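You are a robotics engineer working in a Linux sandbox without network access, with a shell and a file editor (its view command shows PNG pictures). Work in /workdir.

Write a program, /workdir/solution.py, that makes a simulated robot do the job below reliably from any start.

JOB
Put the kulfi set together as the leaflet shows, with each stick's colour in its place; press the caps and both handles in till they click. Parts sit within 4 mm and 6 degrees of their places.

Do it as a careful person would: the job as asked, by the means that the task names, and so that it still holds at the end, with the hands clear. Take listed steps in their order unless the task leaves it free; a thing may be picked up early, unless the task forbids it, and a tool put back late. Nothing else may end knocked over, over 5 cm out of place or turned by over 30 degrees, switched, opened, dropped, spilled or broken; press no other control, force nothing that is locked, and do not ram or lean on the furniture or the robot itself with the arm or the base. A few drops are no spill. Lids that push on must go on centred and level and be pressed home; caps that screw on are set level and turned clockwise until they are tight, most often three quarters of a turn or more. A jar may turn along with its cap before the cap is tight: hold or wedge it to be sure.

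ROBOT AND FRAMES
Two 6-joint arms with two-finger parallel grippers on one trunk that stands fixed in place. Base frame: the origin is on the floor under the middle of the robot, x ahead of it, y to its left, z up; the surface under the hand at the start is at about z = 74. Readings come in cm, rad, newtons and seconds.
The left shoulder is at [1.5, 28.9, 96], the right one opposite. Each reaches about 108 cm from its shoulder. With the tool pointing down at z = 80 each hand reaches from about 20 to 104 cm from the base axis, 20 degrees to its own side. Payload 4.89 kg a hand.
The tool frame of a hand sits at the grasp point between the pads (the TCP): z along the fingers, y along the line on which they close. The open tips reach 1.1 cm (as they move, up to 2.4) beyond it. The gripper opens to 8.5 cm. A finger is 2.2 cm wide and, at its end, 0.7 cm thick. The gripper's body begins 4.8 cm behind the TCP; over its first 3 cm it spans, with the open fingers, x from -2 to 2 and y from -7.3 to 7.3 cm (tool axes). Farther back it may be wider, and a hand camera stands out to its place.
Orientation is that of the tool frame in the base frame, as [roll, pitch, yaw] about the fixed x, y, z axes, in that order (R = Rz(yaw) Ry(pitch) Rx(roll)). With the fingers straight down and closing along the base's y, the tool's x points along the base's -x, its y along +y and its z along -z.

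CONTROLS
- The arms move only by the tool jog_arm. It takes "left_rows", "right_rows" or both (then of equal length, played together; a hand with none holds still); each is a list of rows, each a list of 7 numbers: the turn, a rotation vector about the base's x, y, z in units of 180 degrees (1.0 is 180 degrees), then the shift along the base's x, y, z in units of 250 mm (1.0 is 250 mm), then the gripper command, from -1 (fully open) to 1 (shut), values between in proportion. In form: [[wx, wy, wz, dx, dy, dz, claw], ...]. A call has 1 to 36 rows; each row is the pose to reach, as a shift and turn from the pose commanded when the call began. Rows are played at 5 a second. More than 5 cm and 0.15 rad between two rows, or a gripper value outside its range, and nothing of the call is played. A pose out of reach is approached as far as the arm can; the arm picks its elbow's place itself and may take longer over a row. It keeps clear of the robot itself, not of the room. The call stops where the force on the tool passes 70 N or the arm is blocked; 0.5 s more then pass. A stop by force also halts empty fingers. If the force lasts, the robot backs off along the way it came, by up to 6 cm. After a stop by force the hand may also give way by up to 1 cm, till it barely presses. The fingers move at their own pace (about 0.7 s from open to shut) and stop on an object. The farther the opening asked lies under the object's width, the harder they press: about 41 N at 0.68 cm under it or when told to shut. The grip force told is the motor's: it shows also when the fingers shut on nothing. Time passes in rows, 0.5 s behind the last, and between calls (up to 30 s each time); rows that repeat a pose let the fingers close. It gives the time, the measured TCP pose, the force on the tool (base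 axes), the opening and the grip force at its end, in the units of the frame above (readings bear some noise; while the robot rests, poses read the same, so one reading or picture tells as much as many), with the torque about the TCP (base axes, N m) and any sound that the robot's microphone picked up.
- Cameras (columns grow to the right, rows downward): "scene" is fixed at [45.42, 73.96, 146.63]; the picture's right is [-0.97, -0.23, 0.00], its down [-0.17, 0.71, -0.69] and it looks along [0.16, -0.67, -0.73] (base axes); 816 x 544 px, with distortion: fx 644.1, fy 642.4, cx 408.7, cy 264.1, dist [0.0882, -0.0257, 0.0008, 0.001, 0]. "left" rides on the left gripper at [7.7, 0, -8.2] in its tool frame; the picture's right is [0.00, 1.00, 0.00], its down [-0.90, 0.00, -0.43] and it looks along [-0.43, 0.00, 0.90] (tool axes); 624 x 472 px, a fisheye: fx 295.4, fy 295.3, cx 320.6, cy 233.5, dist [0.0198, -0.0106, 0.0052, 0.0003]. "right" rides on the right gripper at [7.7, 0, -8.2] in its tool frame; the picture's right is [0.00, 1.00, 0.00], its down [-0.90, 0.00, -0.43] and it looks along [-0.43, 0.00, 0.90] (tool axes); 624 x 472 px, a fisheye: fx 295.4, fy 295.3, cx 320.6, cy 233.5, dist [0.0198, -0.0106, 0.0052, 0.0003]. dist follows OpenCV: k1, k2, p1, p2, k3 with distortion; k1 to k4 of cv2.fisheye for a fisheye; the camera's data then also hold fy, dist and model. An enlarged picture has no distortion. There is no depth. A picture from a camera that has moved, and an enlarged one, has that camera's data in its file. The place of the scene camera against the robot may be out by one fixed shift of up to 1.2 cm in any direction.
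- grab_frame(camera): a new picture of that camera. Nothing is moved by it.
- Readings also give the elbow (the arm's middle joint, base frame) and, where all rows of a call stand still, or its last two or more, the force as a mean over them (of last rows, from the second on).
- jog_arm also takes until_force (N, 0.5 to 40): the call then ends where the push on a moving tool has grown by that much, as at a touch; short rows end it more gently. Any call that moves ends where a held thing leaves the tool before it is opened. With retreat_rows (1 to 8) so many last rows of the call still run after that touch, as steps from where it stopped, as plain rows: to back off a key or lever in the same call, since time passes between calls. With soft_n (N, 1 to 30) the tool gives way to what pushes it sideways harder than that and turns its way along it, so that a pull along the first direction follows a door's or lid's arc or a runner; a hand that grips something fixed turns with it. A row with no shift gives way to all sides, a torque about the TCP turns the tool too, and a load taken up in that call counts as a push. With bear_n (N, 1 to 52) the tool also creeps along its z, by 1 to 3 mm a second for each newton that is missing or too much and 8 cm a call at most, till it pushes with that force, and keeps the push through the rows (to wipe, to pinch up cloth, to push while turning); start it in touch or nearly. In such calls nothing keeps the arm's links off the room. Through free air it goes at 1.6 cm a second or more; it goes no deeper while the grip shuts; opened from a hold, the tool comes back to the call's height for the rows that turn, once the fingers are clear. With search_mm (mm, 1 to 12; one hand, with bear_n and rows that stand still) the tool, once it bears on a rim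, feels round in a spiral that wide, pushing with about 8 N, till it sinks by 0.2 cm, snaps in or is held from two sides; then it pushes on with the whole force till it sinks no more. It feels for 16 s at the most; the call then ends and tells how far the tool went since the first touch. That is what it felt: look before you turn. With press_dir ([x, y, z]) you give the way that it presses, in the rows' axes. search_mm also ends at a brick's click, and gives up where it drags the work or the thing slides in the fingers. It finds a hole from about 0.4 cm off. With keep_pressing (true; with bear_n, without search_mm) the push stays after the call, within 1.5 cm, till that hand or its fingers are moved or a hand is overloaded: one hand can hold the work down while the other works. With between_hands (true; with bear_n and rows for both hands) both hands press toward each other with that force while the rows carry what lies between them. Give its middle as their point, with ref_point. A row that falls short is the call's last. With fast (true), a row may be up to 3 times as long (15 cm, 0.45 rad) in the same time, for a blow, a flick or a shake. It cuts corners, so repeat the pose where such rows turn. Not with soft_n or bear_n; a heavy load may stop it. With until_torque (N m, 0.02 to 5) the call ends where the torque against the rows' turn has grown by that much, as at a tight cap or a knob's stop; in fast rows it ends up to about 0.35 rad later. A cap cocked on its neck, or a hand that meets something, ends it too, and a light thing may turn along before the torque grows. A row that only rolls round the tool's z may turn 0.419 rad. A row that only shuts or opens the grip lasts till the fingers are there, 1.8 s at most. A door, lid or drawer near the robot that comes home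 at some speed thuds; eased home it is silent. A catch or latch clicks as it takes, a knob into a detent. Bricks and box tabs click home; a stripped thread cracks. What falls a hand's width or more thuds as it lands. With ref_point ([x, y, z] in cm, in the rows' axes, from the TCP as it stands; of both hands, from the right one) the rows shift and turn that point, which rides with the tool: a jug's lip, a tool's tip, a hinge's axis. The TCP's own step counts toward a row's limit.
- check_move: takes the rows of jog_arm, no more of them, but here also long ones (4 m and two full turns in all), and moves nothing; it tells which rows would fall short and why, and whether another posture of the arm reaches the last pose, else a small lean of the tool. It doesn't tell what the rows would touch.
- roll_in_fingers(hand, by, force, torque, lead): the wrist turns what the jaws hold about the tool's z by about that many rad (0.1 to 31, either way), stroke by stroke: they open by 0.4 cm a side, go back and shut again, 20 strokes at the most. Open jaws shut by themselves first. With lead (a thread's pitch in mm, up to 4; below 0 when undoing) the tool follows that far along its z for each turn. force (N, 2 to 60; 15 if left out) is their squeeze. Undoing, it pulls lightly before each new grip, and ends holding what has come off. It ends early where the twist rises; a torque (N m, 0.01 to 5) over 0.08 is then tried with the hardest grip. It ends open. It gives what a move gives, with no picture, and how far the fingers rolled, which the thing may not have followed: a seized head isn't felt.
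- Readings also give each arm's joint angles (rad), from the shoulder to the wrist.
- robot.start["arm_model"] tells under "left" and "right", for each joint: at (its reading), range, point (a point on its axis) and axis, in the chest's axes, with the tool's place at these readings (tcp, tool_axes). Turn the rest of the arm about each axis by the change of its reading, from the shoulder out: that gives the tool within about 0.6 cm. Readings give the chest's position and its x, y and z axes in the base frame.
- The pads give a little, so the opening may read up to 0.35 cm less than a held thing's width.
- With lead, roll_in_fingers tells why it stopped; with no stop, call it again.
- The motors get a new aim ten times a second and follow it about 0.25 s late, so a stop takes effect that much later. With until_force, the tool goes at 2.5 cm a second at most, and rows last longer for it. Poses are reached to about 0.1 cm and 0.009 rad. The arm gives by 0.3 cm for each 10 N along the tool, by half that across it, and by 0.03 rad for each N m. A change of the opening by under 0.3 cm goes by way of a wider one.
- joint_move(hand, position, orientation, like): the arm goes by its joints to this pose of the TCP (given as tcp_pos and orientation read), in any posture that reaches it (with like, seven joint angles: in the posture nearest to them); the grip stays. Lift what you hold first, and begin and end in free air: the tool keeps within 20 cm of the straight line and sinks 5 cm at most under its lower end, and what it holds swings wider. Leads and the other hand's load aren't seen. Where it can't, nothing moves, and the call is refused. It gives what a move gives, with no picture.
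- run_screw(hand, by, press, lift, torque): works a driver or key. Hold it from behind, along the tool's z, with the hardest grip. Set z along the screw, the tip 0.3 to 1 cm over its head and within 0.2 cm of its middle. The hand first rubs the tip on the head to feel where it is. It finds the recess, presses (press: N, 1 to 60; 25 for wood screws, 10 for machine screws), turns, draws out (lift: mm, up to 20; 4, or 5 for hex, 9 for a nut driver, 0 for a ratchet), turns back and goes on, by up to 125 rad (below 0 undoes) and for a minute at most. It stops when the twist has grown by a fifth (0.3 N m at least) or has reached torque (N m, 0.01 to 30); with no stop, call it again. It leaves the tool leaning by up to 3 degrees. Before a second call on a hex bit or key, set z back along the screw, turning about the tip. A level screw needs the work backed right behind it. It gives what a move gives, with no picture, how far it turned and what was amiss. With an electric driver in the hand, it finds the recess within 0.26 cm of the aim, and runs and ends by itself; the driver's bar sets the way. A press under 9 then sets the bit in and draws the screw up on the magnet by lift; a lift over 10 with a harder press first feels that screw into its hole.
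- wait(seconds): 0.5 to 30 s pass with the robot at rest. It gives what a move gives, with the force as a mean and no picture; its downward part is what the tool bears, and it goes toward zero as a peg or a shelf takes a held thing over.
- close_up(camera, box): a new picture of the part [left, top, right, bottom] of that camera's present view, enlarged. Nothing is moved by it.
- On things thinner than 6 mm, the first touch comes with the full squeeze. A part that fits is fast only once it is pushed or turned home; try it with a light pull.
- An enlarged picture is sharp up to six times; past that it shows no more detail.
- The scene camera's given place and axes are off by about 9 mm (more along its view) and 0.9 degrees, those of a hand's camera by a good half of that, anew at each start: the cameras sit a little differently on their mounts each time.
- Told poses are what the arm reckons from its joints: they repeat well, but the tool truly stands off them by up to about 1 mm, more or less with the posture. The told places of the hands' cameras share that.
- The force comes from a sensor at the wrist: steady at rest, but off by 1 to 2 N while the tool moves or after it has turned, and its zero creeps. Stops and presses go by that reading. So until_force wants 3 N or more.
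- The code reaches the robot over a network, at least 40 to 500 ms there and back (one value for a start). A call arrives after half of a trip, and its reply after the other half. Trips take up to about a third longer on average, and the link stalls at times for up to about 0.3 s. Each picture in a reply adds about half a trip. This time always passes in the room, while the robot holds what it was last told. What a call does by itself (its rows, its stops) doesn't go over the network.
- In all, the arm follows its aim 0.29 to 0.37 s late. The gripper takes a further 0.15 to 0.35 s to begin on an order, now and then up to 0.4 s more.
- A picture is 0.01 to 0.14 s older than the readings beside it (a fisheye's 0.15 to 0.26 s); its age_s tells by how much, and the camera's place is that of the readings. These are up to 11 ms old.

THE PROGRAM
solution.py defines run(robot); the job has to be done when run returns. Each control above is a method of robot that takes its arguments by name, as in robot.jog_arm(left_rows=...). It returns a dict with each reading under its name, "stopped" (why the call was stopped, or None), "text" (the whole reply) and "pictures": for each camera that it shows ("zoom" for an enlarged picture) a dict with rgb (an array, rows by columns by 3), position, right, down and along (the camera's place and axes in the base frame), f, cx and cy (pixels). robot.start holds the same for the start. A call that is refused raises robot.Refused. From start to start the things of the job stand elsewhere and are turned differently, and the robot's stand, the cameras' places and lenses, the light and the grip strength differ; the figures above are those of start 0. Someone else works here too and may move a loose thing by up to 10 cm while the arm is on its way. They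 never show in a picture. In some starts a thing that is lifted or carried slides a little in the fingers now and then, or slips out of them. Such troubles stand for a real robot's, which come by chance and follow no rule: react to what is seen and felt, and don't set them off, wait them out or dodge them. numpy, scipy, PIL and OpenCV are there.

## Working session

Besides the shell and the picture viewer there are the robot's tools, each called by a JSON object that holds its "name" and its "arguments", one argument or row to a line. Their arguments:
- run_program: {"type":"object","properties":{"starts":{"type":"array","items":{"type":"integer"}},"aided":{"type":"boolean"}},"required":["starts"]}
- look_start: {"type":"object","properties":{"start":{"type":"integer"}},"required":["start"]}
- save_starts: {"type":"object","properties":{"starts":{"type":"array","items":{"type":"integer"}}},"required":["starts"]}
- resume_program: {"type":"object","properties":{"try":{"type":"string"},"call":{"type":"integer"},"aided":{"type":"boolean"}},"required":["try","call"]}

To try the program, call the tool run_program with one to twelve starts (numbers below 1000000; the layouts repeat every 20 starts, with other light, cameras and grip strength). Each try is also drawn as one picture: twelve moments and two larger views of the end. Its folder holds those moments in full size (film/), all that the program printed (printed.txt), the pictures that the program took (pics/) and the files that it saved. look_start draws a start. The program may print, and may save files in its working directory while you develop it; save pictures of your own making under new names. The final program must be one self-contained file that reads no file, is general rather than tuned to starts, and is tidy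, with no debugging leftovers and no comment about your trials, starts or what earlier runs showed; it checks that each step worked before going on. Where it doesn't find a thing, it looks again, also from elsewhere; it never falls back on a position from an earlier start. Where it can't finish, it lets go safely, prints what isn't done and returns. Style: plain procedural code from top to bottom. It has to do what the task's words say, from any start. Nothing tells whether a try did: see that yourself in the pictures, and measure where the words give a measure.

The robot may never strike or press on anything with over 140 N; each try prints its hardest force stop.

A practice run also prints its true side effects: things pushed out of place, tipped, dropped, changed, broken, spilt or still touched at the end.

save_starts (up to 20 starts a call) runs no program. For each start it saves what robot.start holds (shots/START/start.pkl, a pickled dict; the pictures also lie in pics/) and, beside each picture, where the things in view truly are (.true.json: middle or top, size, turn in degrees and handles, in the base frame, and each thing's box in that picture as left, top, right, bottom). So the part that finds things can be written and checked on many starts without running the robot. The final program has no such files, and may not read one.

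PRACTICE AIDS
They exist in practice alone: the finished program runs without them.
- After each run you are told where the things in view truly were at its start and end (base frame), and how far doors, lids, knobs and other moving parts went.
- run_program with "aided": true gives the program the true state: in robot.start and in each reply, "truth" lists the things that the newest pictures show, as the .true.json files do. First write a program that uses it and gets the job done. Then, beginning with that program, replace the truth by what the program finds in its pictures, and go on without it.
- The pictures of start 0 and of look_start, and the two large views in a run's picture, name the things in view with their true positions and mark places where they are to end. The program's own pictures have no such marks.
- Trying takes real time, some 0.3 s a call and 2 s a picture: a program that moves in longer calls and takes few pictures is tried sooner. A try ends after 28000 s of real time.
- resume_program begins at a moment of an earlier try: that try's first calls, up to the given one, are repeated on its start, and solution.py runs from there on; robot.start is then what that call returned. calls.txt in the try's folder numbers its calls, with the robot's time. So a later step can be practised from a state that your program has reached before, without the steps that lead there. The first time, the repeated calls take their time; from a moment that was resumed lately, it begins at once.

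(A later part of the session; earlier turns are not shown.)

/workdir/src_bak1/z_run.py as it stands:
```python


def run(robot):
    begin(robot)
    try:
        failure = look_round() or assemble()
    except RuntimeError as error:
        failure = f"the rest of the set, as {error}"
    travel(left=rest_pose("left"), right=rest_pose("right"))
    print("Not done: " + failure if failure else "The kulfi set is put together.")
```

{"name": "run_program", "arguments": {
  "starts": [7,8,9,10,12,13]
}}

```text
start 7: the program ran to its end; ended at 1019 s after 487 calls; force stops 0; side effects: none; picture: runs/019_start7/film.png
truly, at the start (base frame, cm): kulfi stand middle [65.1, -7.5, 76.8], turned -90.0 degrees; kulfi mould middle [56.9, 34.1, 79.0], turned -96.0 degrees; kulfi stick middle [59.6, -31.1, 79.7], turned -90.0 degrees; kulfi mould middle [55.9, 25.2, 79.0], turned -96.0 degrees; kulfi stick middle [53.1, -25.4, 79.7], turned -90.0 degrees; kulfi mould middle [54.9, 16.2, 79.0], turned -96.0 degrees; kulfi stick middle [53.2, -36.5, 79.7], turned -90.0 degrees; kulfi mould middle [66.8, 33.0, 79.0], turned -96.0 degrees; kulfi stick middle [59.7, -25.4, 79.7], turned -90.0 degrees; kulfi mould middle [65.8, 24.1, 79.0], turned -96.0 degrees; kulfi stick middle [53.2, -31.0, 79.7], turned -90.0 degrees; kulfi mould middle [64.8, 15.1, 79.0], turned -96.0 degrees; kulfi stick middle [59.6, -36.6, 79.7], turned -90.0 degrees; mould cap middle [52.5, -3.0, 75.0], turned 98.0 degrees; mould cap middle [66.4, -25.4, 75.4], turned -17.0 degrees; mould cap middle [71.9, -56.8, 75.0], turned -126.0 degrees
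truly, at the end (base frame, cm): kulfi stand middle [65.1, -7.5, 76.8], turned -90.0 degrees; kulfi mould middle [56.9, 34.1, 79.0], turned -96.0 degrees; kulfi stick middle [59.7, -31.0, 79.7], turned -90.0 degrees; kulfi mould middle [68.9, -13.8, 79.4], turned -147.0 degrees; kulfi stick middle [73.6, -14.3, 75.4], turned 9.0 degrees; kulfi mould middle [-9.9, -30.8, 1.6], turned -55.0 degrees; kulfi stick middle [53.3, -36.5, 79.7], turned -90.0 degrees; kulfi mould middle [66.8, 33.0, 79.0], turned -96.0 degrees; kulfi stick middle [68.9, -13.8, 83.5], turned -77.0 degrees; kulfi mould middle [68.8, -7.4, 79.4], turned -164.0 degrees; kulfi stick middle [53.2, -31.0, 79.7], turned -90.0 degrees; kulfi mould middle [50.3, 6.2, 76.4], turned 155.0 degrees; kulfi stick middle [68.9, -7.5, 83.5], turned -73.0 degrees; mould cap middle [68.9, -13.8, 84.2], turned 98.0 degrees; mould cap middle [66.6, -25.4, 75.4], turned -18.0 degrees; mould cap middle [71.9, -56.8, 75.0], turned -126.0 degrees
Not done: test: out of place []
END sim 1019 real 1465 cpu 121 pics 142 8 latched 4

start 8: the program ran to its end; ended at 999 s after 439 calls; force stops 0; side effects: none; picture: runs/019_start8/film.png
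truly, at the start (base frame, cm): kulfi stand middle [64.6, 2.3, 76.8], turned -14.0 degrees; kulfi mould middle [53.5, 40.1, 79.0], turned -77.0 degrees; kulfi stick middle [59.6, -21.1, 79.7], turned -90.0 degrees; kulfi mould middle [55.5, 31.3, 79.0], turned -77.0 degrees; kulfi stick middle [53.1, -15.4, 79.7], turned -90.0 degrees; kulfi mould middle [57.4, 22.6, 79.0], turned -77.0 degrees; kulfi stick middle [53.2, -26.5, 79.7], turned -90.0 degrees; kulfi mould middle [63.3, 42.3, 79.0], turned -77.0 degrees; kulfi stick middle [59.6, -15.4, 79.7], turned -90.0 degrees; kulfi mould middle [65.2, 33.5, 79.0], turned -77.0 degrees; kulfi stick middle [53.2, -21.0, 79.7], turned -90.0 degrees; kulfi mould middle [67.2, 24.7, 79.0], turned -77.0 degrees; kulfi stick middle [59.6, -26.6, 79.7], turned -90.0 degrees; mould cap middle [74.6, -20.5, 75.4], turned -47.0 degrees; mould cap middle [68.1, -50.1, 75.0], turned -155.0 degrees; mould cap middle [65.6, -27.3, 75.4], turned 75.0 degrees
truly, at the end (base frame, cm): kulfi stand middle [64.5, 2.3, 76.8], turned -14.0 degrees; kulfi mould middle [53.5, 40.1, 79.0], turned -77.0 degrees; kulfi stick middle [59.8, -21.5, 79.7], turned -90.0 degrees; kulfi mould middle [55.5, 31.3, 79.0], turned -77.0 degrees; kulfi stick middle [65.5, 6.1, 83.5], turned 3.0 degrees; kulfi mould middle [65.5, 6.1, 79.4], turned 156.0 degrees; kulfi stick middle [53.3, -26.9, 79.7], turned -90.0 degrees; kulfi mould middle [63.3, 42.3, 79.0], turned -77.0 degrees; kulfi stick middle [59.8, -15.9, 79.7], turned -90.0 degrees; kulfi mould middle [65.2, 33.6, 79.0], turned -77.0 degrees; kulfi stick middle [53.3, -21.5, 79.7], turned -90.0 degrees; kulfi mould middle [69.9, -3.0, 79.4], turned -176.0 degrees; kulfi stick middle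 [69.9, -3.0, 83.5], turned -97.0 degrees; mould cap middle [74.9, -20.9, 75.4], turned -47.0 degrees; mould cap middle [68.1, -50.1, 75.0], turned -155.0 degrees; mould cap middle [69.9, -3.0, 84.2], turned -48.0 degrees
FAILED handle
Not done: test: out of place []
END sim 999 real 1334 cpu 161 pics 146 7 latched 3

start 9: the program ran to its end; ended at 1273 s after 586 calls; force stops 0; side effects: ku bail is still touched; picture: runs/019_start9/film.png
truly, at the start (base frame, cm): kulfi stand middle [74.5, 6.7, 76.8], turned -179.0 degrees; kulfi mould middle [60.3, 45.4, 79.0], turned -89.0 degrees; kulfi stick middle [64.6, -21.1, 79.7], turned -90.0 degrees; kulfi mould middle [60.4, 36.4, 79.0], turned -89.0 degrees; kulfi stick middle [58.1, -15.4, 79.7], turned -90.0 degrees; kulfi mould middle [60.6, 27.4, 79.0], turned -89.0 degrees; kulfi stick middle [58.2, -26.5, 79.7], turned -90.0 degrees; kulfi mould middle [70.3, 45.6, 79.0], turned -89.0 degrees; kulfi stick middle [64.6, -15.4, 79.7], turned -90.0 degrees; kulfi mould middle [70.4, 36.6, 79.0], turned -89.0 degrees; kulfi stick middle [58.2, -21.0, 79.7], turned -90.0 degrees; kulfi mould middle [70.6, 27.6, 79.0], turned -89.0 degrees; kulfi stick middle [64.6, -26.6, 79.7], turned -90.0 degrees; mould cap middle [55.2, -2.8, 75.0], turned 10.0 degrees; mould cap middle [94.1, -31.2, 75.0], turned -138.0 degrees; mould cap middle [78.2, -49.8, 75.0], turned -89.0 degrees
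truly, at the end (base frame, cm): kulfi stand middle [74.6, 6.7, 76.8], turned -179.0 degrees; kulfi mould middle [60.3, 45.4, 79.0], turned -89.0 degrees; kulfi stick middle [81.1, 2.9, 83.5], turned 135.0 degrees; kulfi mould middle [81.1, 2.9, 79.4], turned -177.0 degrees; kulfi stick middle [58.1, -15.3, 79.7], turned -90.0 degrees; kulfi mould middle [60.6, 27.4, 79.0], turned -89.0 degrees; kulfi stick middle [58.2, -26.3, 79.7], turned -90.0 degrees; kulfi mould middle [70.3, 45.6, 79.0], turned -89.0 degrees; kulfi stick middle [64.5, -15.3, 79.7], turned -90.0 degrees; kulfi mould middle [74.6, 10.5, 79.4], turned -149.0 degrees; kulfi stick middle [81.2, -1.2, 75.4], turned 52.0 degrees; kulfi mould middle [87.4, -5.7, 75.6], turned 23.0 degrees; kulfi stick middle [64.6, -26.2, 79.7], turned -90.0 degrees; mould cap middle [55.2, -2.8, 75.0], turned 10.0 degrees; mould cap middle [81.1, 2.9, 84.2], turned -106.0 degrees; mould cap middle [78.2, -49.8, 75.0], turned -89.0 degrees
FAILED stick
FAILED handle
Not done: test: out of place [('stick', 0)]
END sim 1272 real 1889 cpu 182 pics 183 5 latched 2

start 10: the program ran to its end; ended at 880 s after 475 calls; force stops 1, the hardest at 73 N; side effects: none; picture: runs/019_start10/film.png
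truly, at the start (base frame, cm): kulfi stand middle [71.6, 2.8, 76.8], turned -89.0 degrees; kulfi mould middle [63.3, 43.4, 79.0], turned -94.0 degrees; kulfi stick middle [64.6, -21.1, 79.7], turned -90.0 degrees; kulfi mould middle [62.6, 34.4, 79.0], turned -94.0 degrees; kulfi stick middle [58.1, -15.4, 79.7], turned -90.0 degrees; kulfi mould middle [62.0, 25.5, 79.0], turned -94.0 degrees; kulfi stick middle [58.2, -26.5, 79.7], turned -90.0 degrees; kulfi mould middle [73.2, 42.7, 79.0], turned -94.0 degrees; kulfi stick middle [64.6, -15.4, 79.7], turned -90.0 degrees; kulfi mould middle [72.6, 33.7, 79.0], turned -94.0 degrees; kulfi stick middle [58.2, -21.0, 79.7], turned -90.0 degrees; kulfi mould middle [72.0, 24.8, 79.0], turned -94.0 degrees; kulfi stick middle [64.6, -26.6, 79.7], turned -90.0 degrees; mould cap middle [80.1, -25.3, 75.4], turned -159.0 degrees; mould cap middle [70.7, -31.7, 75.4], turned 19.0 degrees; mould cap middle [55.4, -47.2, 75.0], turned 60.0 degrees
truly, at the end (base frame, cm): kulfi stand middle [71.6, 2.8, 76.8], turned -89.0 degrees; kulfi mould middle [63.3, 43.4, 79.0], turned -94.0 degrees; kulfi stick middle [64.6, -21.1, 79.7], turned -90.0 degrees; kulfi mould middle [62.6, 34.4, 79.0], turned -94.0 degrees; kulfi stick middle [75.3, 3.1, 83.5], turned -128.0 degrees; kulfi mould middle [75.4, 3.0, 79.4], turned -161.0 degrees; kulfi stick middle [58.2, -26.5, 79.7], turned -90.0 degrees; kulfi mould middle [73.2, 42.7, 79.0], turned -94.0 degrees; kulfi stick middle [67.9, 9.4, 83.6], turned -69.0 degrees; kulfi mould middle [67.8, 9.2, 79.5], turned -144.0 degrees; kulfi stick middle [58.2, -21.0, 79.7], turned -90.0 degrees; kulfi stick middle [64.6, -26.6, 79.7], turned -90.0 degrees; mould cap middle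 [75.3, 3.1, 84.2], turned -138.0 degrees; mould cap middle [70.7, -31.7, 75.4], turned 19.0 degrees; mould cap middle [55.4, -47.2, 75.0], turned 60.0 degrees; mould cap middle [72.4, -15.8, 75.4], turned 13.0 degrees
FAILED handle
Not done: test: out of place [('stick', 3)]
END sim 880 real 1316 cpu 190 pics 159 7 latched 3

start 12: the program ran to its end; ended at 843 s after 441 calls; force stops 0; side effects: none; picture: runs/019_start12/film.png
truly, at the start (base frame, cm): kulfi stand middle [65.6, 3.0, 76.8], turned -91.0 degrees; kulfi mould middle [55.5, 45.9, 79.0], turned -95.0 degrees; kulfi stick middle [59.6, -21.1, 79.7], turned -90.0 degrees; kulfi mould middle [54.7, 36.9, 79.0], turned -95.0 degrees; kulfi stick middle [53.1, -15.4, 79.7], turned -90.0 degrees; kulfi mould middle [53.8, 28.0, 79.0], turned -95.0 degrees; kulfi stick middle [53.2, -26.5, 79.7], turned -90.0 degrees; kulfi mould middle [65.4, 45.0, 79.0], turned -95.0 degrees; kulfi stick middle [59.6, -15.4, 79.7], turned -90.0 degrees; kulfi mould middle [64.6, 36.0, 79.0], turned -95.0 degrees; kulfi stick middle [53.2, -21.0, 79.7], turned -90.0 degrees; kulfi mould middle [63.8, 27.1, 79.0], turned -95.0 degrees; kulfi stick middle [59.6, -26.6, 79.7], turned -90.0 degrees; mould cap middle [81.2, 2.0, 75.0], turned 144.0 degrees; mould cap middle [63.8, -48.9, 75.0], turned -134.0 degrees; mould cap middle [74.9, -27.5, 75.4], turned -150.0 degrees
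truly, at the end (base frame, cm): kulfi stand middle [65.5, 3.1, 76.8], turned -91.0 degrees; kulfi mould middle [55.5, 45.9, 79.0], turned -95.0 degrees; kulfi stick middle [59.6, -20.8, 79.7], turned -90.0 degrees; kulfi mould middle [54.7, 36.9, 79.0], turned -95.0 degrees; kulfi stick middle [69.2, 3.1, 83.5], turned -46.0 degrees; kulfi mould middle [22.8, -16.0, 1.6], turned 108.0 degrees; kulfi stick middle [53.2, -26.5, 79.7], turned -90.0 degrees; kulfi mould middle [61.8, 9.6, 79.4], turned -128.0 degrees; kulfi stick middle [61.8, 9.6, 83.5], turned -73.0 degrees; kulfi mould middle [64.6, 36.0, 79.0], turned -95.0 degrees; kulfi stick middle [53.2, -21.0, 79.7], turned -90.0 degrees; kulfi mould middle [69.3, 3.1, 79.4], turned -172.0 degrees; kulfi stick middle [59.6, -26.3, 79.7], turned -90.0 degrees; mould cap middle [61.8, 9.6, 84.2], turned 156.0 degrees; mould cap middle [63.8, -48.9, 75.0], turned -134.0 degrees; mould cap middle [69.3, 3.1, 84.2], turned -135.0 degrees
Not done: test: out of place []
END sim 843 real 1272 cpu 114 pics 125 8 latched 4

start 13: the program ran to its end; ended at 1091 s after 555 calls; force stops 0; side effects: none; picture: runs/019_start13/film.png
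truly, at the start (base frame, cm): kulfi stand middle [54.5, -2.9, 76.8], turned 28.0 degrees; kulfi mould middle [48.1, 37.4, 79.0], turned -78.0 degrees; kulfi stick middle [54.6, -26.1, 79.7], turned -90.0 degrees; kulfi mould middle [50.0, 28.6, 79.0], turned -78.0 degrees; kulfi stick middle [48.1, -20.4, 79.7], turned -90.0 degrees; kulfi mould middle [51.9, 19.8, 79.0], turned -78.0 degrees; kulfi stick middle [48.2, -31.5, 79.7], turned -90.0 degrees; kulfi mould middle [57.9, 39.5, 79.0], turned -78.0 degrees; kulfi stick middle [54.7, -20.4, 79.7], turned -90.0 degrees; kulfi mould middle [59.8, 30.7, 79.0], turned -78.0 degrees; kulfi stick middle [48.2, -26.0, 79.7], turned -90.0 degrees; kulfi mould middle [61.7, 21.9, 79.0], turned -78.0 degrees; kulfi stick middle [54.6, -31.6, 79.7], turned -90.0 degrees; mould cap middle [49.0, -54.4, 75.0], turned -5.0 degrees; mould cap middle [69.1, -24.0, 75.4], turned -141.0 degrees; mould cap middle [68.3, -52.4, 75.0], turned -92.0 degrees
truly, at the end (base frame, cm): kulfi stand middle [54.5, -2.9, 76.8], turned 28.0 degrees; kulfi mould middle [48.1, 37.4, 79.0], turned -78.0 degrees; kulfi stick middle [54.5, -25.7, 79.7], turned -90.0 degrees; kulfi mould middle [80.3, 3.6, 75.6], turned -180.0 degrees; kulfi stick middle [62.0, -3.1, 83.5], turned 114.0 degrees; kulfi mould middle [82.2, -2.5, 75.6], turned 130.0 degrees; kulfi stick middle [48.0, -31.2, 79.7], turned -90.0 degrees; kulfi mould middle [57.9, 39.5, 79.0], turned -78.0 degrees; kulfi stick middle [54.5, -20.2, 79.7], turned -90.0 degrees; kulfi mould middle [52.8, 0.5, 79.4], turned -160.0 degrees; kulfi stick middle [48.1, -25.7, 79.7], turned -90.0 degrees; kulfi mould middle [62.0, -3.2, 79.4], turned -179.0 degrees; kulfi stick middle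 [52.8, 0.5, 83.5], turned -82.0 degrees; mould cap middle [49.0, -54.4, 75.0], turned -5.0 degrees; mould cap middle [52.8, 0.5, 84.2], turned 171.0 degrees; mould cap middle [68.3, -52.4, 75.0], turned -92.0 degrees
Not done: test: out of place []
END sim 1090 real 1639 cpu 186 pics 180 8 latched 4
```

```bash
cd /workdir; ls; ls runs 2>/dev/null | tail -20; wc -l src/*; cat build.sh
```

```text
build.sh
dev
mont.py
pics
runs
shots
solution.py
src
src_bak1
src_bak2
start0
tr.sh
v
016_start37
016_start38
016_start39
016_start6
017_start0
017_start1
017_start2
017_start4
018_start0
018_start1
018_start2
018_start3
018_start4
018_start5
019_start10
019_start12
019_start13
019_start7
019_start8
019_start9
  676 src/a_base.py
  120 src/b_stand.py
  204 src/c_find.py
  342 src/d_survey.py
  359 src/e_pick.py
  266 src/f_place.py
   28 src/z_run.py
 1995 total
#!/bin/bash
# build.sh [final | extra dev file]
cd /workdir
if [ "$1" = final ]; then cat src/[a-z]_*.py > solution.py; else
{ cat src/[a-z]_*.py; [ -n "$1" ] && cat "$1"; echo "open_trace='$(cat dev/trace_names.txt | tr '\n' ' ')'"; cat dev/hooks.py; } > solution.py; fi
python -m pyflakes solution.py 2>/dev/null | grep -v "redefinition" | head; python -c "import ast;ast.parse(open('/workdir/solution.py').read())"
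```

```bash
cd /workdir; cat src/a_base.py src/z_run.py
```

```text
"""Puts the kulfi set together: moulds, caps, sticks and handles, in the leaflet's order.

Lengths are in cm and angles in rad. A pose is a pair (position, 3x3 matrix of axes).
"""
from contextlib import suppress

import cv2
import numpy as np
from scipy.ndimage import map_coordinates, maximum_filter
from scipy.spatial.transform import Rotation

X, Y, UP = np.eye(3)
DOWN = np.diag([-1.0, 1.0, -1.0])
OTHER = {"left": "right", "right": "left"}
SIDE = {"left": 1.0, "right": -1.0}
FULL_OPENING = 8.5

# The stand in its own frame: x along it, the label on its -y side, z from the table up.
HOLES = np.array([(x, y, 0.0) for y in (3.8, -3.8) for x in (-6.4, 0.0, 6.4)])
HOLE_RADIUS = 1.8
PLATE_HALF = (9.57, 6.77)
BASE_HALF = (12.2, 7.2)
PLATE_Z = 5.58
SEAT_Z = 0.8
SOCKET_X, SOCKET_Y, SOCKET_Z, SOCKET_RADIUS = 11.0, 4.0, 3.8, 0.7

TRAY_FLOOR, TRAY_RIM, TRAY_HALF = 0.4, 2.0, (15.7, 15.25)

# The parts, each in its own frame: upright as in the finished set, with its lowest point at the origin.
LAYERS = ("mould", "cap", "stick")
COLOURS = ("red", "yellow", "green")
MOULD_LENGTH, MOULD_TIP_RADIUS, MOULD_MOUTH_RADIUS, MOULD_RIM_RADIUS = 9.2, 1.05, 1.95, 2.05
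CAP_RADIUS, CAP_INNER_RADIUS, CAP_FACE, CAP_HEIGHT, CAP_BOSS_RADIUS = 2.45, 2.1, 1.2, 2.0, 0.75
STICK_LENGTH, STICK_SHAFT, STICK_COLLAR = 10.6, 7.0, 7.22
HANDLE_HEIGHT, HANDLE_GRIP_RADIUS, WIRE_RADIUS = 11.5, 0.7, 0.245
RIM_Z = SEAT_Z + MOULD_LENGTH
CAP_Z = 9.2
BOSS_Z = CAP_Z + CAP_HEIGHT

# Their bodies as rods (from, to, radius, radius) and their sharp edges as rings (centre, axis, radius).
RODS = {
    "mould": [(0 * UP, 8.5 * UP, MOULD_TIP_RADIUS, MOULD_RIM_RADIUS),
              (8.5 * UP, MOULD_LENGTH * UP, MOULD_RIM_RADIUS, MOULD_RIM_RADIUS)],
    "cap": [(0 * UP, CAP_FACE * UP, CAP_RADIUS, CAP_RADIUS), (CAP_FACE * UP, 1.8 * UP, CAP_BOSS_RADIUS, CAP_BOSS_RADIUS)],
    "stick": [(0.3 * UP, STICK_SHAFT * UP, 0.24, 0.24), (STICK_SHAFT * UP, STICK_COLLAR * UP, 1.1, 1.1),
              (STICK_COLLAR * UP, 9.9 * UP, 0.6, 0.67), (9.9 * UP, STICK_LENGTH * UP, 0.67, 0.5)],
    "handle": [(HANDLE_HEIGHT * UP - 2.4 * X, HANDLE_HEIGHT * UP + 2.4 * X, HANDLE_GRIP_RADIUS, HANDLE_GRIP_RADIUS),
               *[(side * x0 * X + z0 * UP, side * x1 * X + z1 * UP, radius0, radius1) for side in (-1, 1)
                 for x0, z0, x1, z1, radius0, radius1 in (
                     (2.4, HANDLE_HEIGHT, 2.6, HANDLE_HEIGHT, HANDLE_GRIP_RADIUS, 0.5),
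                     (2.6, HANDLE_HEIGHT, 3.3, 11.4, WIRE_RADIUS, WIRE_RADIUS),
                     (3.3, 11.4, 3.85, 10.9, WIRE_RADIUS, WIRE_RADIUS),
                     (3.85, 10.9, SOCKET_Y, 10.3, WIRE_RADIUS, WIRE_RADIUS),
                     (SOCKET_Y, 10.3, SOCKET_Y, 0.08, WIRE_RADIUS, WIRE_RADIUS))]],
}
RINGS = {
    "mould": [(0 * UP, UP, MOULD_TIP_RADIUS), (MOULD_LENGTH * UP, UP, MOULD_MOUTH_RADIUS)],
    "cap": [(0 * UP, UP, CAP_RADIUS), (CAP_FACE * UP, UP, CAP_RADIUS), (CAP_HEIGHT * UP, UP, CAP_BOSS_RADIUS),
            (1.8 * UP, UP, 0.28), (0 * UP, UP, CAP_INNER_RADIUS)],
    "stick": [(0 * UP, UP, 0.185), (STICK_SHAFT * UP, UP, 1.1), (STICK_COLLAR * UP, UP, 1.1), (STICK_LENGTH * UP, UP, 0.5)],
    "handle": [ring for side in (-X, X) for ring in (
        (HANDLE_HEIGHT * UP + 2.4 * side, X, HANDLE_GRIP_RADIUS), (HANDLE_HEIGHT * UP + 2.6 * side, X, 0.5),
        (SOCKET_Y * side, UP, 0.17))],
}

# The height of each part's middle on it, and the ways it may come to rest: its axis' slope and its middle's height.
MIDDLE = {"mould": 4.6, "cap": 1.0, "stick": 5.3, "handle": 7.0}
RESTS = {"mould": ((0.12, 1.6), (np.pi / 2, 4.6), (-np.pi / 2, 4.6)), "cap": ((np.pi / 2, 1.0), (-np.pi / 2, 1.0)),
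         "stick": ((0.0, 1.1),), "handle": ((0.04, 0.6),)}

# The leaflet in the frame of its colour plan: the dots' spacing, and the sheet's left, right, lower and upper edge.
PLAN_SCALE = 0.565
LEAFLET_EDGES = (-33.2, 8.4, -6.3, 23.9)

S = {}


# ---------------------------------------------------------------- geometry

def rot(vector):
    return cv2.Rodrigues(np.asarray(vector, float))[0]


def rotvec(matrix):
    return Rotation.from_matrix(matrix).as_rotvec()


def unit(vector):
    vector = np.asarray(vector, float)
    return vector / np.maximum(np.linalg.norm(vector, axis=-1, keepdims=True), 1e-9)


def wrap(angle, period=2 * np.pi):
    return (angle + period / 2) % period - period / 2


def heading(angle):
    return np.array([np.cos(angle), np.sin(angle), 0.0])


def bearing(vector):
    return float(np.arctan2(vector[1], vector[0]))


def gap(a, b):
    """Distance between two points as seen from above."""
    return float(np.hypot(a[0] - b[0], a[1] - b[1]))


def at_height(point, z):
    return np.array([point[0], point[1], z], float)


def swing(a, b):
    """Rotation vector of the shortest turn from direction a to direction b."""
    axis = np.cross(a, b)
    return unit(axis) * np.arctan2(np.linalg.norm(axis), np.dot(a, b))


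def frame(z, x):
    z = unit(z)
    x = unit(x - z * np.dot(x, z))
    return np.column_stack([x, np.cross(z, x), z])


def compose(outer, inner):
    return outer[0] + outer[1] @ inner[0], outer[1] @ inner[1]


def inverse(where):
    return -where[1].T @ where[0], where[1].T


def down(yaw=0.0, lean=0.0, roll=0.0):
    """Tool axes with the fingers down. At yaw 0 the camera is on the robot's side; lean points them away from it."""
    return rot(UP * yaw) @ rot(X * roll) @ rot(-Y * lean) @ DOWN


def swing_and_yaw(axes):
    tilt = swing(-UP, axes[:, 2])
    return tilt, bearing(-(rot(-tilt) @ axes)[:, 0])


# ---------------------------------------------------------------- arms

def pose(hand):
    reply = S["reply"]
    return (np.array(reply[hand + "_tcp_pos"], float),
            Rotation.from_euler("xyz", reply[hand + "_orientation"]).as_matrix())


def opening(hand):
    return S["reply"][hand + "_opening"]


def finger_reach(width):
    """How far the fingertips stand beyond the TCP at this opening."""
    return float(np.interp(width, [0.0, 3.0, 5.0, 6.5, 8.5], [2.42, 2.36, 2.12, 1.8, 1.1]))


def claw(hand):
    return float(np.clip(1 - 2 * S["width"][hand] / FULL_OPENING, -1, 1))


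def listen(reply):
    """Counts the parts that are latched: one snaps as it takes and pops as it comes loose."""
    heard = str(reply.get("heard"))
    S["latched"] += heard.count("snap") + heard.count("click") - heard.count("pop")
    return reply


def holding(hand):
    return S["load"][hand] is not None


def jog(**arguments):
    """Plays rows. If a part slips out of the fingers, the place is noted and the step is broken off."""
    S["reply"] = listen(S["robot"].jog_arm(**arguments))
    for hand, load in S["load"].items():
        if load is not None and opening(hand) < load["width"] - min(0.7, load["width"] / 2):
            S["load"][hand], S["lost"] = None, pose(hand)[0]
            raise RuntimeError("a part slipped out of the fingers")
    return S["reply"]


def path(start, waypoints, step, turn):
    """Poses along straight lines. Yaw is blended apart from tilt, so the wrist never rolls through its stop."""
    poses = []
    for goal in waypoints:
        (tilt0, yaw0), (tilt1, yaw1) = swing_and_yaw(start[1]), swing_and_yaw(goal[1])
        angle = np.hypot(np.linalg.norm(tilt1 - tilt0), yaw1 - yaw0) if tilt0 @ tilt0 + tilt1 @ tilt1 < 0.01 \
            else np.linalg.norm(tilt1 - tilt0) + abs(yaw1 - yaw0)
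        count = max(1, int(np.ceil(max(np.linalg.norm(goal[0] - start[0]) / step, angle / turn))))
        for s in np.arange(1, count + 1) / count:
            poses.append((start[0] + (goal[0] - start[0]) * s,
                          rot(tilt0 + (tilt1 - tilt0) * s) @ down(yaw0 + (yaw1 - yaw0) * s)))
        start = goal
    return poses


def rows_from(hand, start, poses):
    return [[*map(float, rotvec(axes @ start[1].T) / np.pi), *map(float, (place - start[0]) / 25), claw(hand)]
            for place, axes in poses]


def move(ways, step=4.5, turn=0.14, **options):
    """Moves the hands together through their waypoints; returns why the move was stopped, or None."""
    starts = {hand: pose(hand) for hand in ways}
    paths = {hand: path(starts[hand], ways[hand], step, turn) for hand in ways}
    count = max(map(len, paths.values())) + (0 if options else 1)
    for poses in paths.values():
        poses += [poses[-1]] * (count - len(poses))
    first = 0
    while first < count:
        last = first + 1
        while last < min(count, first + 36) and all(
                np.linalg.norm(rotvec(paths[hand][last][1] @ starts[hand][1].T)) < 2.8 for hand in ways):
            last += 1
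        rows = {hand + "_rows": rows_from(hand, starts[hand], paths[hand][first:last]) for hand in ways}
        stopped = jog(**rows, **options)["stopped"]
        if stopped and not options:
            raise RuntimeError(stopped)
        if stopped:
            return stopped
        starts = {hand: paths[hand][last - 1] for hand in ways}
        first = last
    for hand, (place, axes) in starts.items():
        if np.linalg.norm(place - pose(hand)[0]) > 3.0 or np.linalg.norm(rotvec(axes.T @ pose(hand)[1])) > 0.25:
            raise RuntimeError(f"the {hand} arm fell short of its goal")
    return None


def go(hand, *waypoints, **options):
    return move({hand: waypoints}, **options)


def grip(hand, width):
    S["width"][hand] = width
    jog(**{hand + "_rows": [[0.0] * 6 + [claw(hand)]] * 2})


def shoulder(hand):
    return np.array(S["robot"].start["arm_model"][hand]["point"][0]) + S["reply"]["chest position"]


def spare_reach(hand, goal):
    """How much reach the arm has to spare at this tool pose; below 0 also where it would fold too far, its wrist
    would near its roll stop or its dead point, or the forearm would stand out over the table's right edge."""
    model = S["robot"].start["arm_model"][hand]
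    point, axis = np.array(model["point"]), np.array(model["axis"])
    links = np.diff(point[[1, 3, 4]], axis=0)
    length = np.linalg.norm(links - np.outer(links @ axis[1], axis[1]), axis=1).sum()
    offset, wrist = (point[5] - point[0]) @ axis[1], abs((point[6] - point[5]) @ axis[5])
    centre = goal[0] - goal[1][:, 2] * abs((model["tcp"] - point[5]) @ axis[6]) - shoulder(hand)
    distance = max(np.hypot(centre[0], centre[1]), 20)
    pan = bearing(centre) - np.arcsin(offset / distance)
    normal = heading(pan + np.pi / 2)
    joint = centre - offset * normal - wrist * unit(np.cross(goal[1][:, 2], normal))
    if distance < 27 or abs(swing_and_yaw(goal[1])[1] - pan) > 2.85 or abs(goal[1][:, 2] @ normal) > 0.9:
        return -1.0
    return min(length - 0.8 - np.linalg.norm(joint), joint[1] + shoulder(hand)[1] - S["edge"] - 7.0)


def in_reach(hand, goal):
    return spare_reach(hand, goal) > 0


def shifted(where, shift):
    return where[0] + shift, where[1]


def backed(tool, distance):
    return shifted(tool, -distance * tool[1][:, 2])


# ---------------------------------------------------------------- cameras

def camera_axes(picture):
    return np.column_stack([picture["right"], picture["down"], picture["along"]])


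def mounted(picture, mount):
    """The picture with its camera's pose corrected by a shift and a turn in the camera's own axes."""
    place, axes = picture["told"]
    return {**picture, "eye": place + axes @ mount[:3], "axes": axes @ rot(mount[3:])}


def adopt(picture, hand):
    told = np.array(picture["position"], float), Rotation.from_matrix(camera_axes(picture)).as_matrix()
    tone = np.sqrt(picture["rgb"].astype(np.float32) + 8) * 16
    return mounted({**picture, "told": told, "hand": hand, "tone": cv2.GaussianBlur(tone, (0, 0), 0.8),
                    "tools": {side: pose(side) for side in OTHER}, "widths": {side: opening(side) for side in OTHER}},
                   S["mount"][hand])


def riding_with(hand, picture):
    """The picture with all its poses given in the frame of this hand's tool."""
    base = inverse(picture["tools"][hand])
    eye, axes = compose(base, (picture["eye"], picture["axes"]))
    return {**picture, "eye": eye, "axes": axes, "tools": {side: compose(base, picture["tools"][side]) for side in OTHER}}


def project(picture, points):
    local = (np.atleast_2d(points) - picture["eye"]) @ picture["axes"]
    if picture.get("model") == "fisheye":
        radius = np.maximum(np.hypot(local[:, 0], local[:, 1]), 1e-9)
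        angle = np.arctan2(radius, local[:, 2])
        scale = angle * np.polyval([*picture["dist"][::-1], 1.0], angle ** 2) / radius
    else:
        scale = 1 / np.maximum(local[:, 2], 1e-3)
    return local[:, :2] * scale[:, None] * [picture["f"], picture.get("fy", picture["f"])] \
        + [picture["cx"], picture["cy"]]


def rays(picture, pixels):
    flat = (np.atleast_2d(pixels) - [picture["cx"], picture["cy"]]) / [picture["f"], picture.get("fy", picture["f"])]
    if picture.get("model") != "fisheye":
        return unit(np.column_stack([flat, np.ones(len(flat))])) @ picture["axes"].T
    angle = radius = np.linalg.norm(flat, axis=1)
    for _ in range(6):
        angle = radius / np.polyval([*picture["dist"][::-1], 1.0], angle ** 2)
    return np.column_stack([unit(flat) * np.sin(angle)[:, None], np.cos(angle)]) @ picture["axes"].T


def camera_at(hand, tool):
    """The hand's wide camera as it stands with the tool at this pose."""
    place, axes = S["camera"][hand]
    told = tool[0] + tool[1] @ place, tool[1] @ axes
    return mounted({**S["lens"][hand], "told": told}, S["mount"][hand])


def wide_view(hand):
    return adopt(listen(S["robot"].grab_frame(camera=hand))["pictures"][hand], hand)


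def close_view(hand, centre, radius):
    """An enlarged picture of the ball with this centre and radius."""
    camera = camera_at(hand, pose(hand))
    height, width = camera["rgb"].shape[:2]
    half = camera["f"] * np.arctan2(radius, np.linalg.norm(centre - camera["eye"]))
    half = np.clip(half, 40, height * 0.4)
    u, v = np.clip(project(camera, centre)[0], half + 1, [width - half - 1, height - half - 1])
    box = [int(u - half), int(v - half), int(u + half), int(v + half)]
    return adopt(listen(S["robot"].close_up(camera=hand, box=box))["pictures"]["zoom"], hand)


def viewpoint(hand, target, distance, axes):
    """The tool pose from which the hand's camera faces the target."""
    place, camera = S["camera"][hand]
    return target - axes @ (camera[:, 2] * distance + place), axes


def in_box(origin, points, low, high):
    """Which lines of sight from origin to the points pass through the box."""
    way = points - origin
    way = np.where(np.abs(way) < 1e-9, 1e-9, way)
    a, b = (np.array(low) - origin) / way, (np.array(high) - origin) / way
    enter, leave = np.minimum(a, b).max(axis=1), np.maximum(a, b).min(axis=1)
    return (enter < leave) & (enter < 1) & (leave > 0)


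def visible(picture, points, margin=0.12):
    """Which points lie in the picture and are not hidden by a gripper."""
    height, width = picture["rgb"].shape[:2]
    pixels = project(picture, points)
    seen = np.all((pixels > 4) & (pixels < [width - 5, height - 5]), axis=1)
< truncated lines 367-418 >
...tile(unit(b - a), (count, 1))])


def rectangle(half, z, spacing=0.7):
    corners = [np.array([i * half[0], j * half[1], z]) for i, j in ((1, 1), (-1, 1), (-1, -1), (1, -1), (1, 1))]
    return np.vstack([segment(a, b, int(np.linalg.norm(b - a) / spacing)) for a, b in zip(corners, corners[1:])])


def flanks(eye, a, b, radius_a, radius_b, count=10):
    """The two lines along which a rod or cone from a to b stands out against its background."""
    axis = unit(b - a)
    toward = eye - a - axis * np.dot(eye - a, axis)
    radius_at_eye = radius_a + (radius_b - radius_a) * np.dot(eye - a, axis) / np.linalg.norm(b - a)
    cos = np.clip(radius_at_eye / max(np.linalg.norm(toward), 1e-9), -1, 1)
    toward = unit(toward)
    sides = [cos * toward + sign * np.sqrt(1 - cos ** 2) * np.cross(axis, toward) for sign in (1, -1)]
    return np.vstack([segment(a + side * radius_a, b + side * radius_b, count) for side in sides])


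def placed(outline, origin, axes):
    return np.hstack([outline[:, :3] @ axes.T + origin, outline[:, 3:] @ axes.T])


def behind_rod(eye, points, a, b, radius_a, radius_b):
    """Which points the rod or cone from a to b hides from the eye."""
    length, axis = np.linalg.norm(b - a), unit(b - a)
    way, distance = unit(points - eye), np.linalg.norm(points - eye, axis=1)
    height, climb = np.dot(eye - a, axis), way @ axis
    climb = np.where(np.abs(climb) < 1e-6, 1e-6, climb)
    enter, leave = np.sort([-height / climb, (length - height) / climb], axis=0)
    enter, leave = np.maximum(enter, 0), np.minimum(leave, distance - 0.1)
    offset, drift = eye - a - axis * height, way - np.outer(climb, axis)
    depth = np.clip(-(drift @ offset) / np.maximum((drift ** 2).sum(axis=1), 1e-9), enter, np.maximum(enter, leave))
    radius = radius_a + (radius_b - radius_a) * (height + depth * climb) / length
    return (enter < leave) & (np.linalg.norm(offset + drift * depth[:, None], axis=1) < radius)


def nearest_edges(picture, outline, reach):
    """For each outline point: the clearest edge within reach (cm) across it, its normal and how clear it is."""
    pixels = project(picture, outline[:, :3])
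    along = unit(project(picture, outline[:, :3] + 0.01 * outline[:, 3:]) - pixels)
    across = along[:, ::-1] * [1, -1]
    scale = picture["f"] / np.median(np.linalg.norm(outline[:, :3] - picture["eye"], axis=1))
    span = max(1.5, reach * scale)
    steps = np.arange(-np.ceil(span) - 1, np.ceil(span) + 1.1, 0.5)
    line = pixels[:, None] + steps[None, :, None] * across[:, None]
    before, middle, after = (sample(picture["tone"], line + k * along[:, None]) for k in (-1.5, 0.0, 1.5))
    profile = (before + middle + after) / 3
    strength = np.linalg.norm(profile[:, 2:] - profile[:, :-2], axis=2)
    slant = np.linalg.norm(after - before, axis=2)[:, 1:-1] / 3
    steps = steps[1:-1]
    peak = (strength[:, 1:-1] >= strength[:, :-2]) & (strength[:, 1:-1] >= strength[:, 2:])
    merit = peak * (np.sqrt(strength) * np.exp(-0.5 * (steps / span) ** 2) * (strength > 2 * slant))[:, 1:-1]
    row, best = np.arange(len(pixels)), merit.argmax(axis=1) + 1
    a, b, c = strength[row, best - 1], strength[row, best], strength[row, best + 1]
    offset = steps[best] + 0.25 * np.clip((a - c) / (a - 2 * b + c - 1e-6), -2, 2)
    clear = np.clip((b - 1.5) / 3, 0, 1) * (merit.max(axis=1) > 0)
    return pixels + offset[:, None] * across, across, clear, scale


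def fit(scene, start, reaches, spread):
    """Fits parameters so that outlines fall on edges in pictures.

    scene(x) gives a list of (picture, outline) and scene(x, True) says which of their points can be seen.
    spread is how far each parameter is expected to lie from its start.
    Returns the parameters and, for each picture, the share of the points in sight that lie on an edge.
    """
    start, spread = np.array(start, float), np.array(spread, float)
    x = start.copy()
    free = np.flatnonzero(spread > 0)
    for reach in reaches:
        masks = scene(x, True)
        if min(mask.sum() for mask in masks) < 6:
            return x, [0.0] * len(masks)
        found = [nearest_edges(picture, outline[mask], reach) for (picture, outline), mask in zip(scene(x), masks)]

        def misses(values):
            return [((project(picture, outline[mask, :3]) - edge) * normal).sum(axis=1) / scale
                    for (picture, outline), mask, (edge, normal, _, scale) in zip(scene(values), masks, found)]

        clear = np.concatenate([item[2] for item in found])
        miss = np.concatenate(misses(x))
        slope = np.column_stack([(np.concatenate(misses(x + 1e-3 * spread[k] * np.eye(len(x))[k])) - miss) / 1e-3
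                                 for k in free])
        change = np.zeros(len(free))
        for width in np.maximum(reach * np.array([0.8, 0.5, 0.3, 0.2, 0.2]), 0.015):
            weight = clear / (1 + ((miss + slope @ change) / width) ** 2) / (3 * width) ** 2
            change = np.linalg.solve(slope.T @ (slope * weight[:, None]) + np.eye(len(free)),
                                     -slope.T @ (miss * weight) - (x - start)[free] / spread[free])
        x[free] += change * spread[free]
    return x, [float(np.mean(item[2] * (np.abs(miss) < max(0.05, 1.0 / item[3]))))
               for item, miss in zip(found, misses(x))]


def fit_one(picture, outline_of, start, reaches, spread, hidden=None):
    """fit() for one picture; hidden(x, points) tells which points other things cover."""
    def scene(x, masks=False):
        outline = outline_of(x)
        if not masks:
            return [(picture, outline)]
        seen = visible(picture, outline[:, :3])
        return [seen if hidden is None else seen & ~hidden(x, outline[:, :3])]

    x, shares = fit(scene, start, reaches, spread)
    return x, shares[0]


def plan_view(picture, centre, half, pitch):
    """The picture redrawn on the level square round centre: its points, their pixels and which are in sight."""
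    steps = np.arange(-round(half / pitch), round(half / pitch) + 1) * pitch
    points = centre + steps[None, :, None] * X + steps[:, None, None] * Y
    flat = points.reshape(-1, 3)
    pixels = project(picture, flat).reshape(len(steps), len(steps), 2).astype(np.float32)
    count = len(steps[::3])
    seen = visible(picture, points[::3, ::3].reshape(-1, 3), 0.25).reshape(count, count)
    return points, pixels, seen.repeat(3, axis=0).repeat(3, axis=1)[:len(steps), :len(steps)]


def edge_field(picture, centre, half, pitch):
    """Edge directions on a level square, as complex numbers of doubled angle and of size up to 1."""
    _, pixels, seen = plan_view(picture, centre, half, pitch)
    blur = 0.4 * pitch * picture["f"] / np.linalg.norm(centre - picture["eye"])
    tone = cv2.GaussianBlur(picture["tone"], (0, 0), blur) if blur > 0.6 else picture["tone"]
    image = cv2.GaussianBlur(cv2.remap(tone, pixels, None, cv2.INTER_LINEAR), (0, 0), 0.7)
    slope = cv2.Sobel(image, cv2.CV_32F, 1, 0) / 8 + 1j * cv2.Sobel(image, cv2.CV_32F, 0, 1) / 8
    return seen * (slope ** 2).sum(axis=2) / ((np.abs(slope) ** 2).sum(axis=2) + 12)


def match(picture, outline, centre, half, pitch, yaws=(0.0,)):
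    """Slides and turns an outline made of level curves over the square round centre.

    Returns the best agreement with the picture's edges at each place, the yaw that gives it and the places.
    """
    size = np.linalg.norm(outline[:, :2], axis=1).max() + 2 * pitch
    levels = np.round(outline[:, 2], 2)
    count, pad = round(half / pitch), round(size / pitch)
    side = cv2.getOptimalDFTSize(2 * (count + pad) + 1)
    spectra = {z: np.fft.fft2(edge_field(picture, centre + UP * z, (count + pad) * pitch, pitch), (side, side))
               for z in np.unique(levels)}
    best, best_yaw = np.full((2 * count + 1,) * 2, -1.0), np.zeros((2 * count + 1,) * 2)
    for yaw in yaws:
        turned = placed(outline, np.zeros(3), rot(UP * yaw))
        column, row = (np.round(turned[:, :2] / pitch).astype(int) + pad).T
        total = 0
        for z, spectrum in spectra.items():
            template, here = np.zeros((side, side), np.complex64), levels == z
            np.add.at(template, (row[here], column[here]), -(turned[here, 3] + 1j * turned[here, 4]) ** 2)
            total = total + spectrum * np.conj(np.fft.fft2(template))
        score = np.fft.ifft2(total).real[:2 * count + 1, :2 * count + 1] / len(outline)
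        best_yaw[score > best] = yaw
        best = np.maximum(best, score)
    steps = np.arange(-count, count + 1) * pitch
    return best, best_yaw, centre + steps[None, :, None] * X + steps[:, None, None] * Y


def peaks(score, least, apart, most=12):
    """Indices of the highest local maxima, best first."""
    rows, columns = np.nonzero((score == maximum_filter(score, 2 * int(apart) + 1)) & (score > least))
    return sorted(zip(rows, columns), key=lambda index: -score[index])[:most]


# ---------------------------------------------------------------- parts in pictures

def hidden_by_part(eye, points, kind, where, margin):
    eye, points = (eye - where[0]) @ where[1], (points - where[0]) @ where[1]
    return np.any([behind_rod(eye, points, a, b, radius_a + margin, radius_b + margin)
                   for a, b, radius_a, radius_b in RODS[kind]], axis=0)


def part_outline(kind, where, eye):
    eye = (eye - where[0]) @ where[1]
    curves = [circle(centre, radius, int(24 + 12 * radius), axis) for centre, axis, radius in RINGS[kind]]
    curves += [flanks(eye, a, b, radius_a, radius_b, int(2.5 * np.linalg.norm(b - a)))
               for a, b, radius_a, radius_b in RODS[kind] if np.linalg.norm(b - a) > 1]
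    return placed(np.vstack(curves), *where)


def turned(where, turn, pivot):
    """The pose turned about its own axes through the point at height pivot."""
    return compose(where, (UP * pivot - rot(turn) @ UP * pivot, rot(turn)))


def in_sight(picture, points, kind, where, above):
    """Which points on a part are to be seen; what lies lower than above is taken to be hidden."""
    return visible(picture, points) & (points[:, 2] > above) & ~hidden_by_part(picture["eye"], points, kind, where, -0.015)


def fit_part(pictures, kind, where, shift, turn, reaches, above=-np.inf, pivot=0.0):
    """A part's pose refined in the pictures, and the share of its outline that agrees.

    shift and turn say how far it may be off along and about its own axes, turning at height pivot.
    """
    def posed(x):
        return turned(shifted(where, where[1] @ x[:3]), x[3:], pivot)

    def scene(x, masks=False):
        views = [(picture, part_outline(kind, posed(x), picture["eye"])) for picture in pictures]
        return [in_sight(picture, outline[:, :3], kind, posed(x), above) for picture, outline in views] if masks else views

    x, shares = fit(scene, np.zeros(6), reaches, [*shift, *turn])
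    return posed(x), float(np.mean(shares))


def search_part(pictures, kind, poses, shifts, most, above=-np.inf):
    """Tries a part's outline in each pose with each shift; returns the best few results that differ."""
    scores = np.zeros((len(poses), len(shifts)))
    for picture in pictures:
        small = cv2.GaussianBlur(picture["tone"], (0, 0), 1.2)[::2, ::2]
        slope = cv2.Sobel(small, cv2.CV_32F, 1, 0) / 8 + 1j * cv2.Sobel(small, cv2.CV_32F, 0, 1) / 8
        field = (slope ** 2).sum(axis=2) / ((np.abs(slope) ** 2).sum(axis=2) + 12)
        for row, where in zip(scores, poses):
            outline = part_outline(kind, where, picture["eye"])
            outline = outline[in_sight(picture, outline[:, :3], kind, where, above)]
            if len(outline) > 10:
                along = unit(project(picture, outline[:, :3] + 0.01 * outline[:, 3:]) - project(picture, outline[:, :3]))
                pixels = project(picture, (outline[:, :3] + shifts[:, None]).reshape(-1, 3))
                u, v = np.clip(np.round(pixels / 2).astype(int), 0, np.array(field.shape[::-1]) - 1).T
                row -= (field[v, u].reshape(len(shifts), -1) * (along @ [1, -1j]) ** 2).real.mean(axis=1)
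    best = []
    for k in np.argsort(-scores, axis=None)[:300]:
        where = shifted(poses[k // len(shifts)], shifts[k % len(shifts)])
        if len(best) < most and all(np.linalg.norm(where[0] - old[0]) + 6 * np.linalg.norm(where[1] - old[1]) > 0.6
                                    for old in best):
            best.append(where)
    return best


def grid(way_a, steps_a, way_b, steps_b):
    return np.array([way_a * a + way_b * b for a in steps_a for b in steps_b])


def patch(picture, where, z, radii):
    """The colours on level rings round a part's axis."""
    points = placed(np.vstack([circle(UP * z, radius, 16) for radius in radii]), *where)[:, :3]
    seen = visible(picture, points)
    return colour_at(picture, points[seen] if seen.any() else points)


def stick_colour(picture, where):
    colours = np.vstack([patch(picture, where, z, (0.1, 0.35)) for z in (8.5, 9.3, 10.0, STICK_LENGTH)])
    shares = [coloured(colours, name).mean() for name in COLOURS]
    return COLOURS[int(np.argmax(shares))] if max(shares) > 0.55 else None


def looks_like_cap(picture, where):
    """A pale disc with a dark bore in its middle, and without the inner rim that its underside has."""
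    _, saturation, value = hsv(patch(picture, where, CAP_FACE, (1.5, 2.0)))
    bore = hsv(patch(picture, where, 1.8, (0.0, 0.12)))[2].min()
    rim = placed(circle(UP * CAP_FACE, CAP_INNER_RADIUS), *where)
    edges, _, clear, scale = nearest_edges(picture, rim, 0.15)
    hollow = np.mean(clear * (np.linalg.norm(edges - project(picture, rim[:, :3]), axis=1) < 0.15 * scale))
    return np.quantile(saturation, 0.75) < 0.3 and np.median(value) > 0.22 and bore < 0.82 * np.median(value) \
        and np.quantile(value, 0.15) > 0.55 * np.median(value) and hollow < 0.45


def looks_like_mould_end(picture, where):
    """A grey disc with nothing else that is grey round it."""
    inside, around = (hsv(patch(picture, where, 0.0, radii))[1] for radii in ((0.0, 0.4, 0.8), (1.7, 2.6)))
    return np.quantile(inside, 0.85) < 0.33 and np.mean(around > 0.33) > 0.45


# ---------------------------------------------------------------- the job

def finish():
    """Sets down whatever is still held and takes both hands clear of the set."""
    for hand in OTHER:
        if holding(hand):
            set_down(hand)
    travel(left=rest_pose("left"), right=rest_pose("right"))


def persevere(step):
    """Runs a step, anew if a move breaks it off; returns what it left undone, or None."""
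    for _ in range(3):
        try:
            return step()
        except (RuntimeError, S["robot"].Refused) as error:
            reason = str(error)
            recover()
    return f"the rest of the job, because {reason}"


def run(robot):
    begin(robot)
    failure = persevere(look_round) or persevere(assemble)
    persevere(finish)
    print("Not done: " + failure if failure else "The kulfi set is put together.")
```

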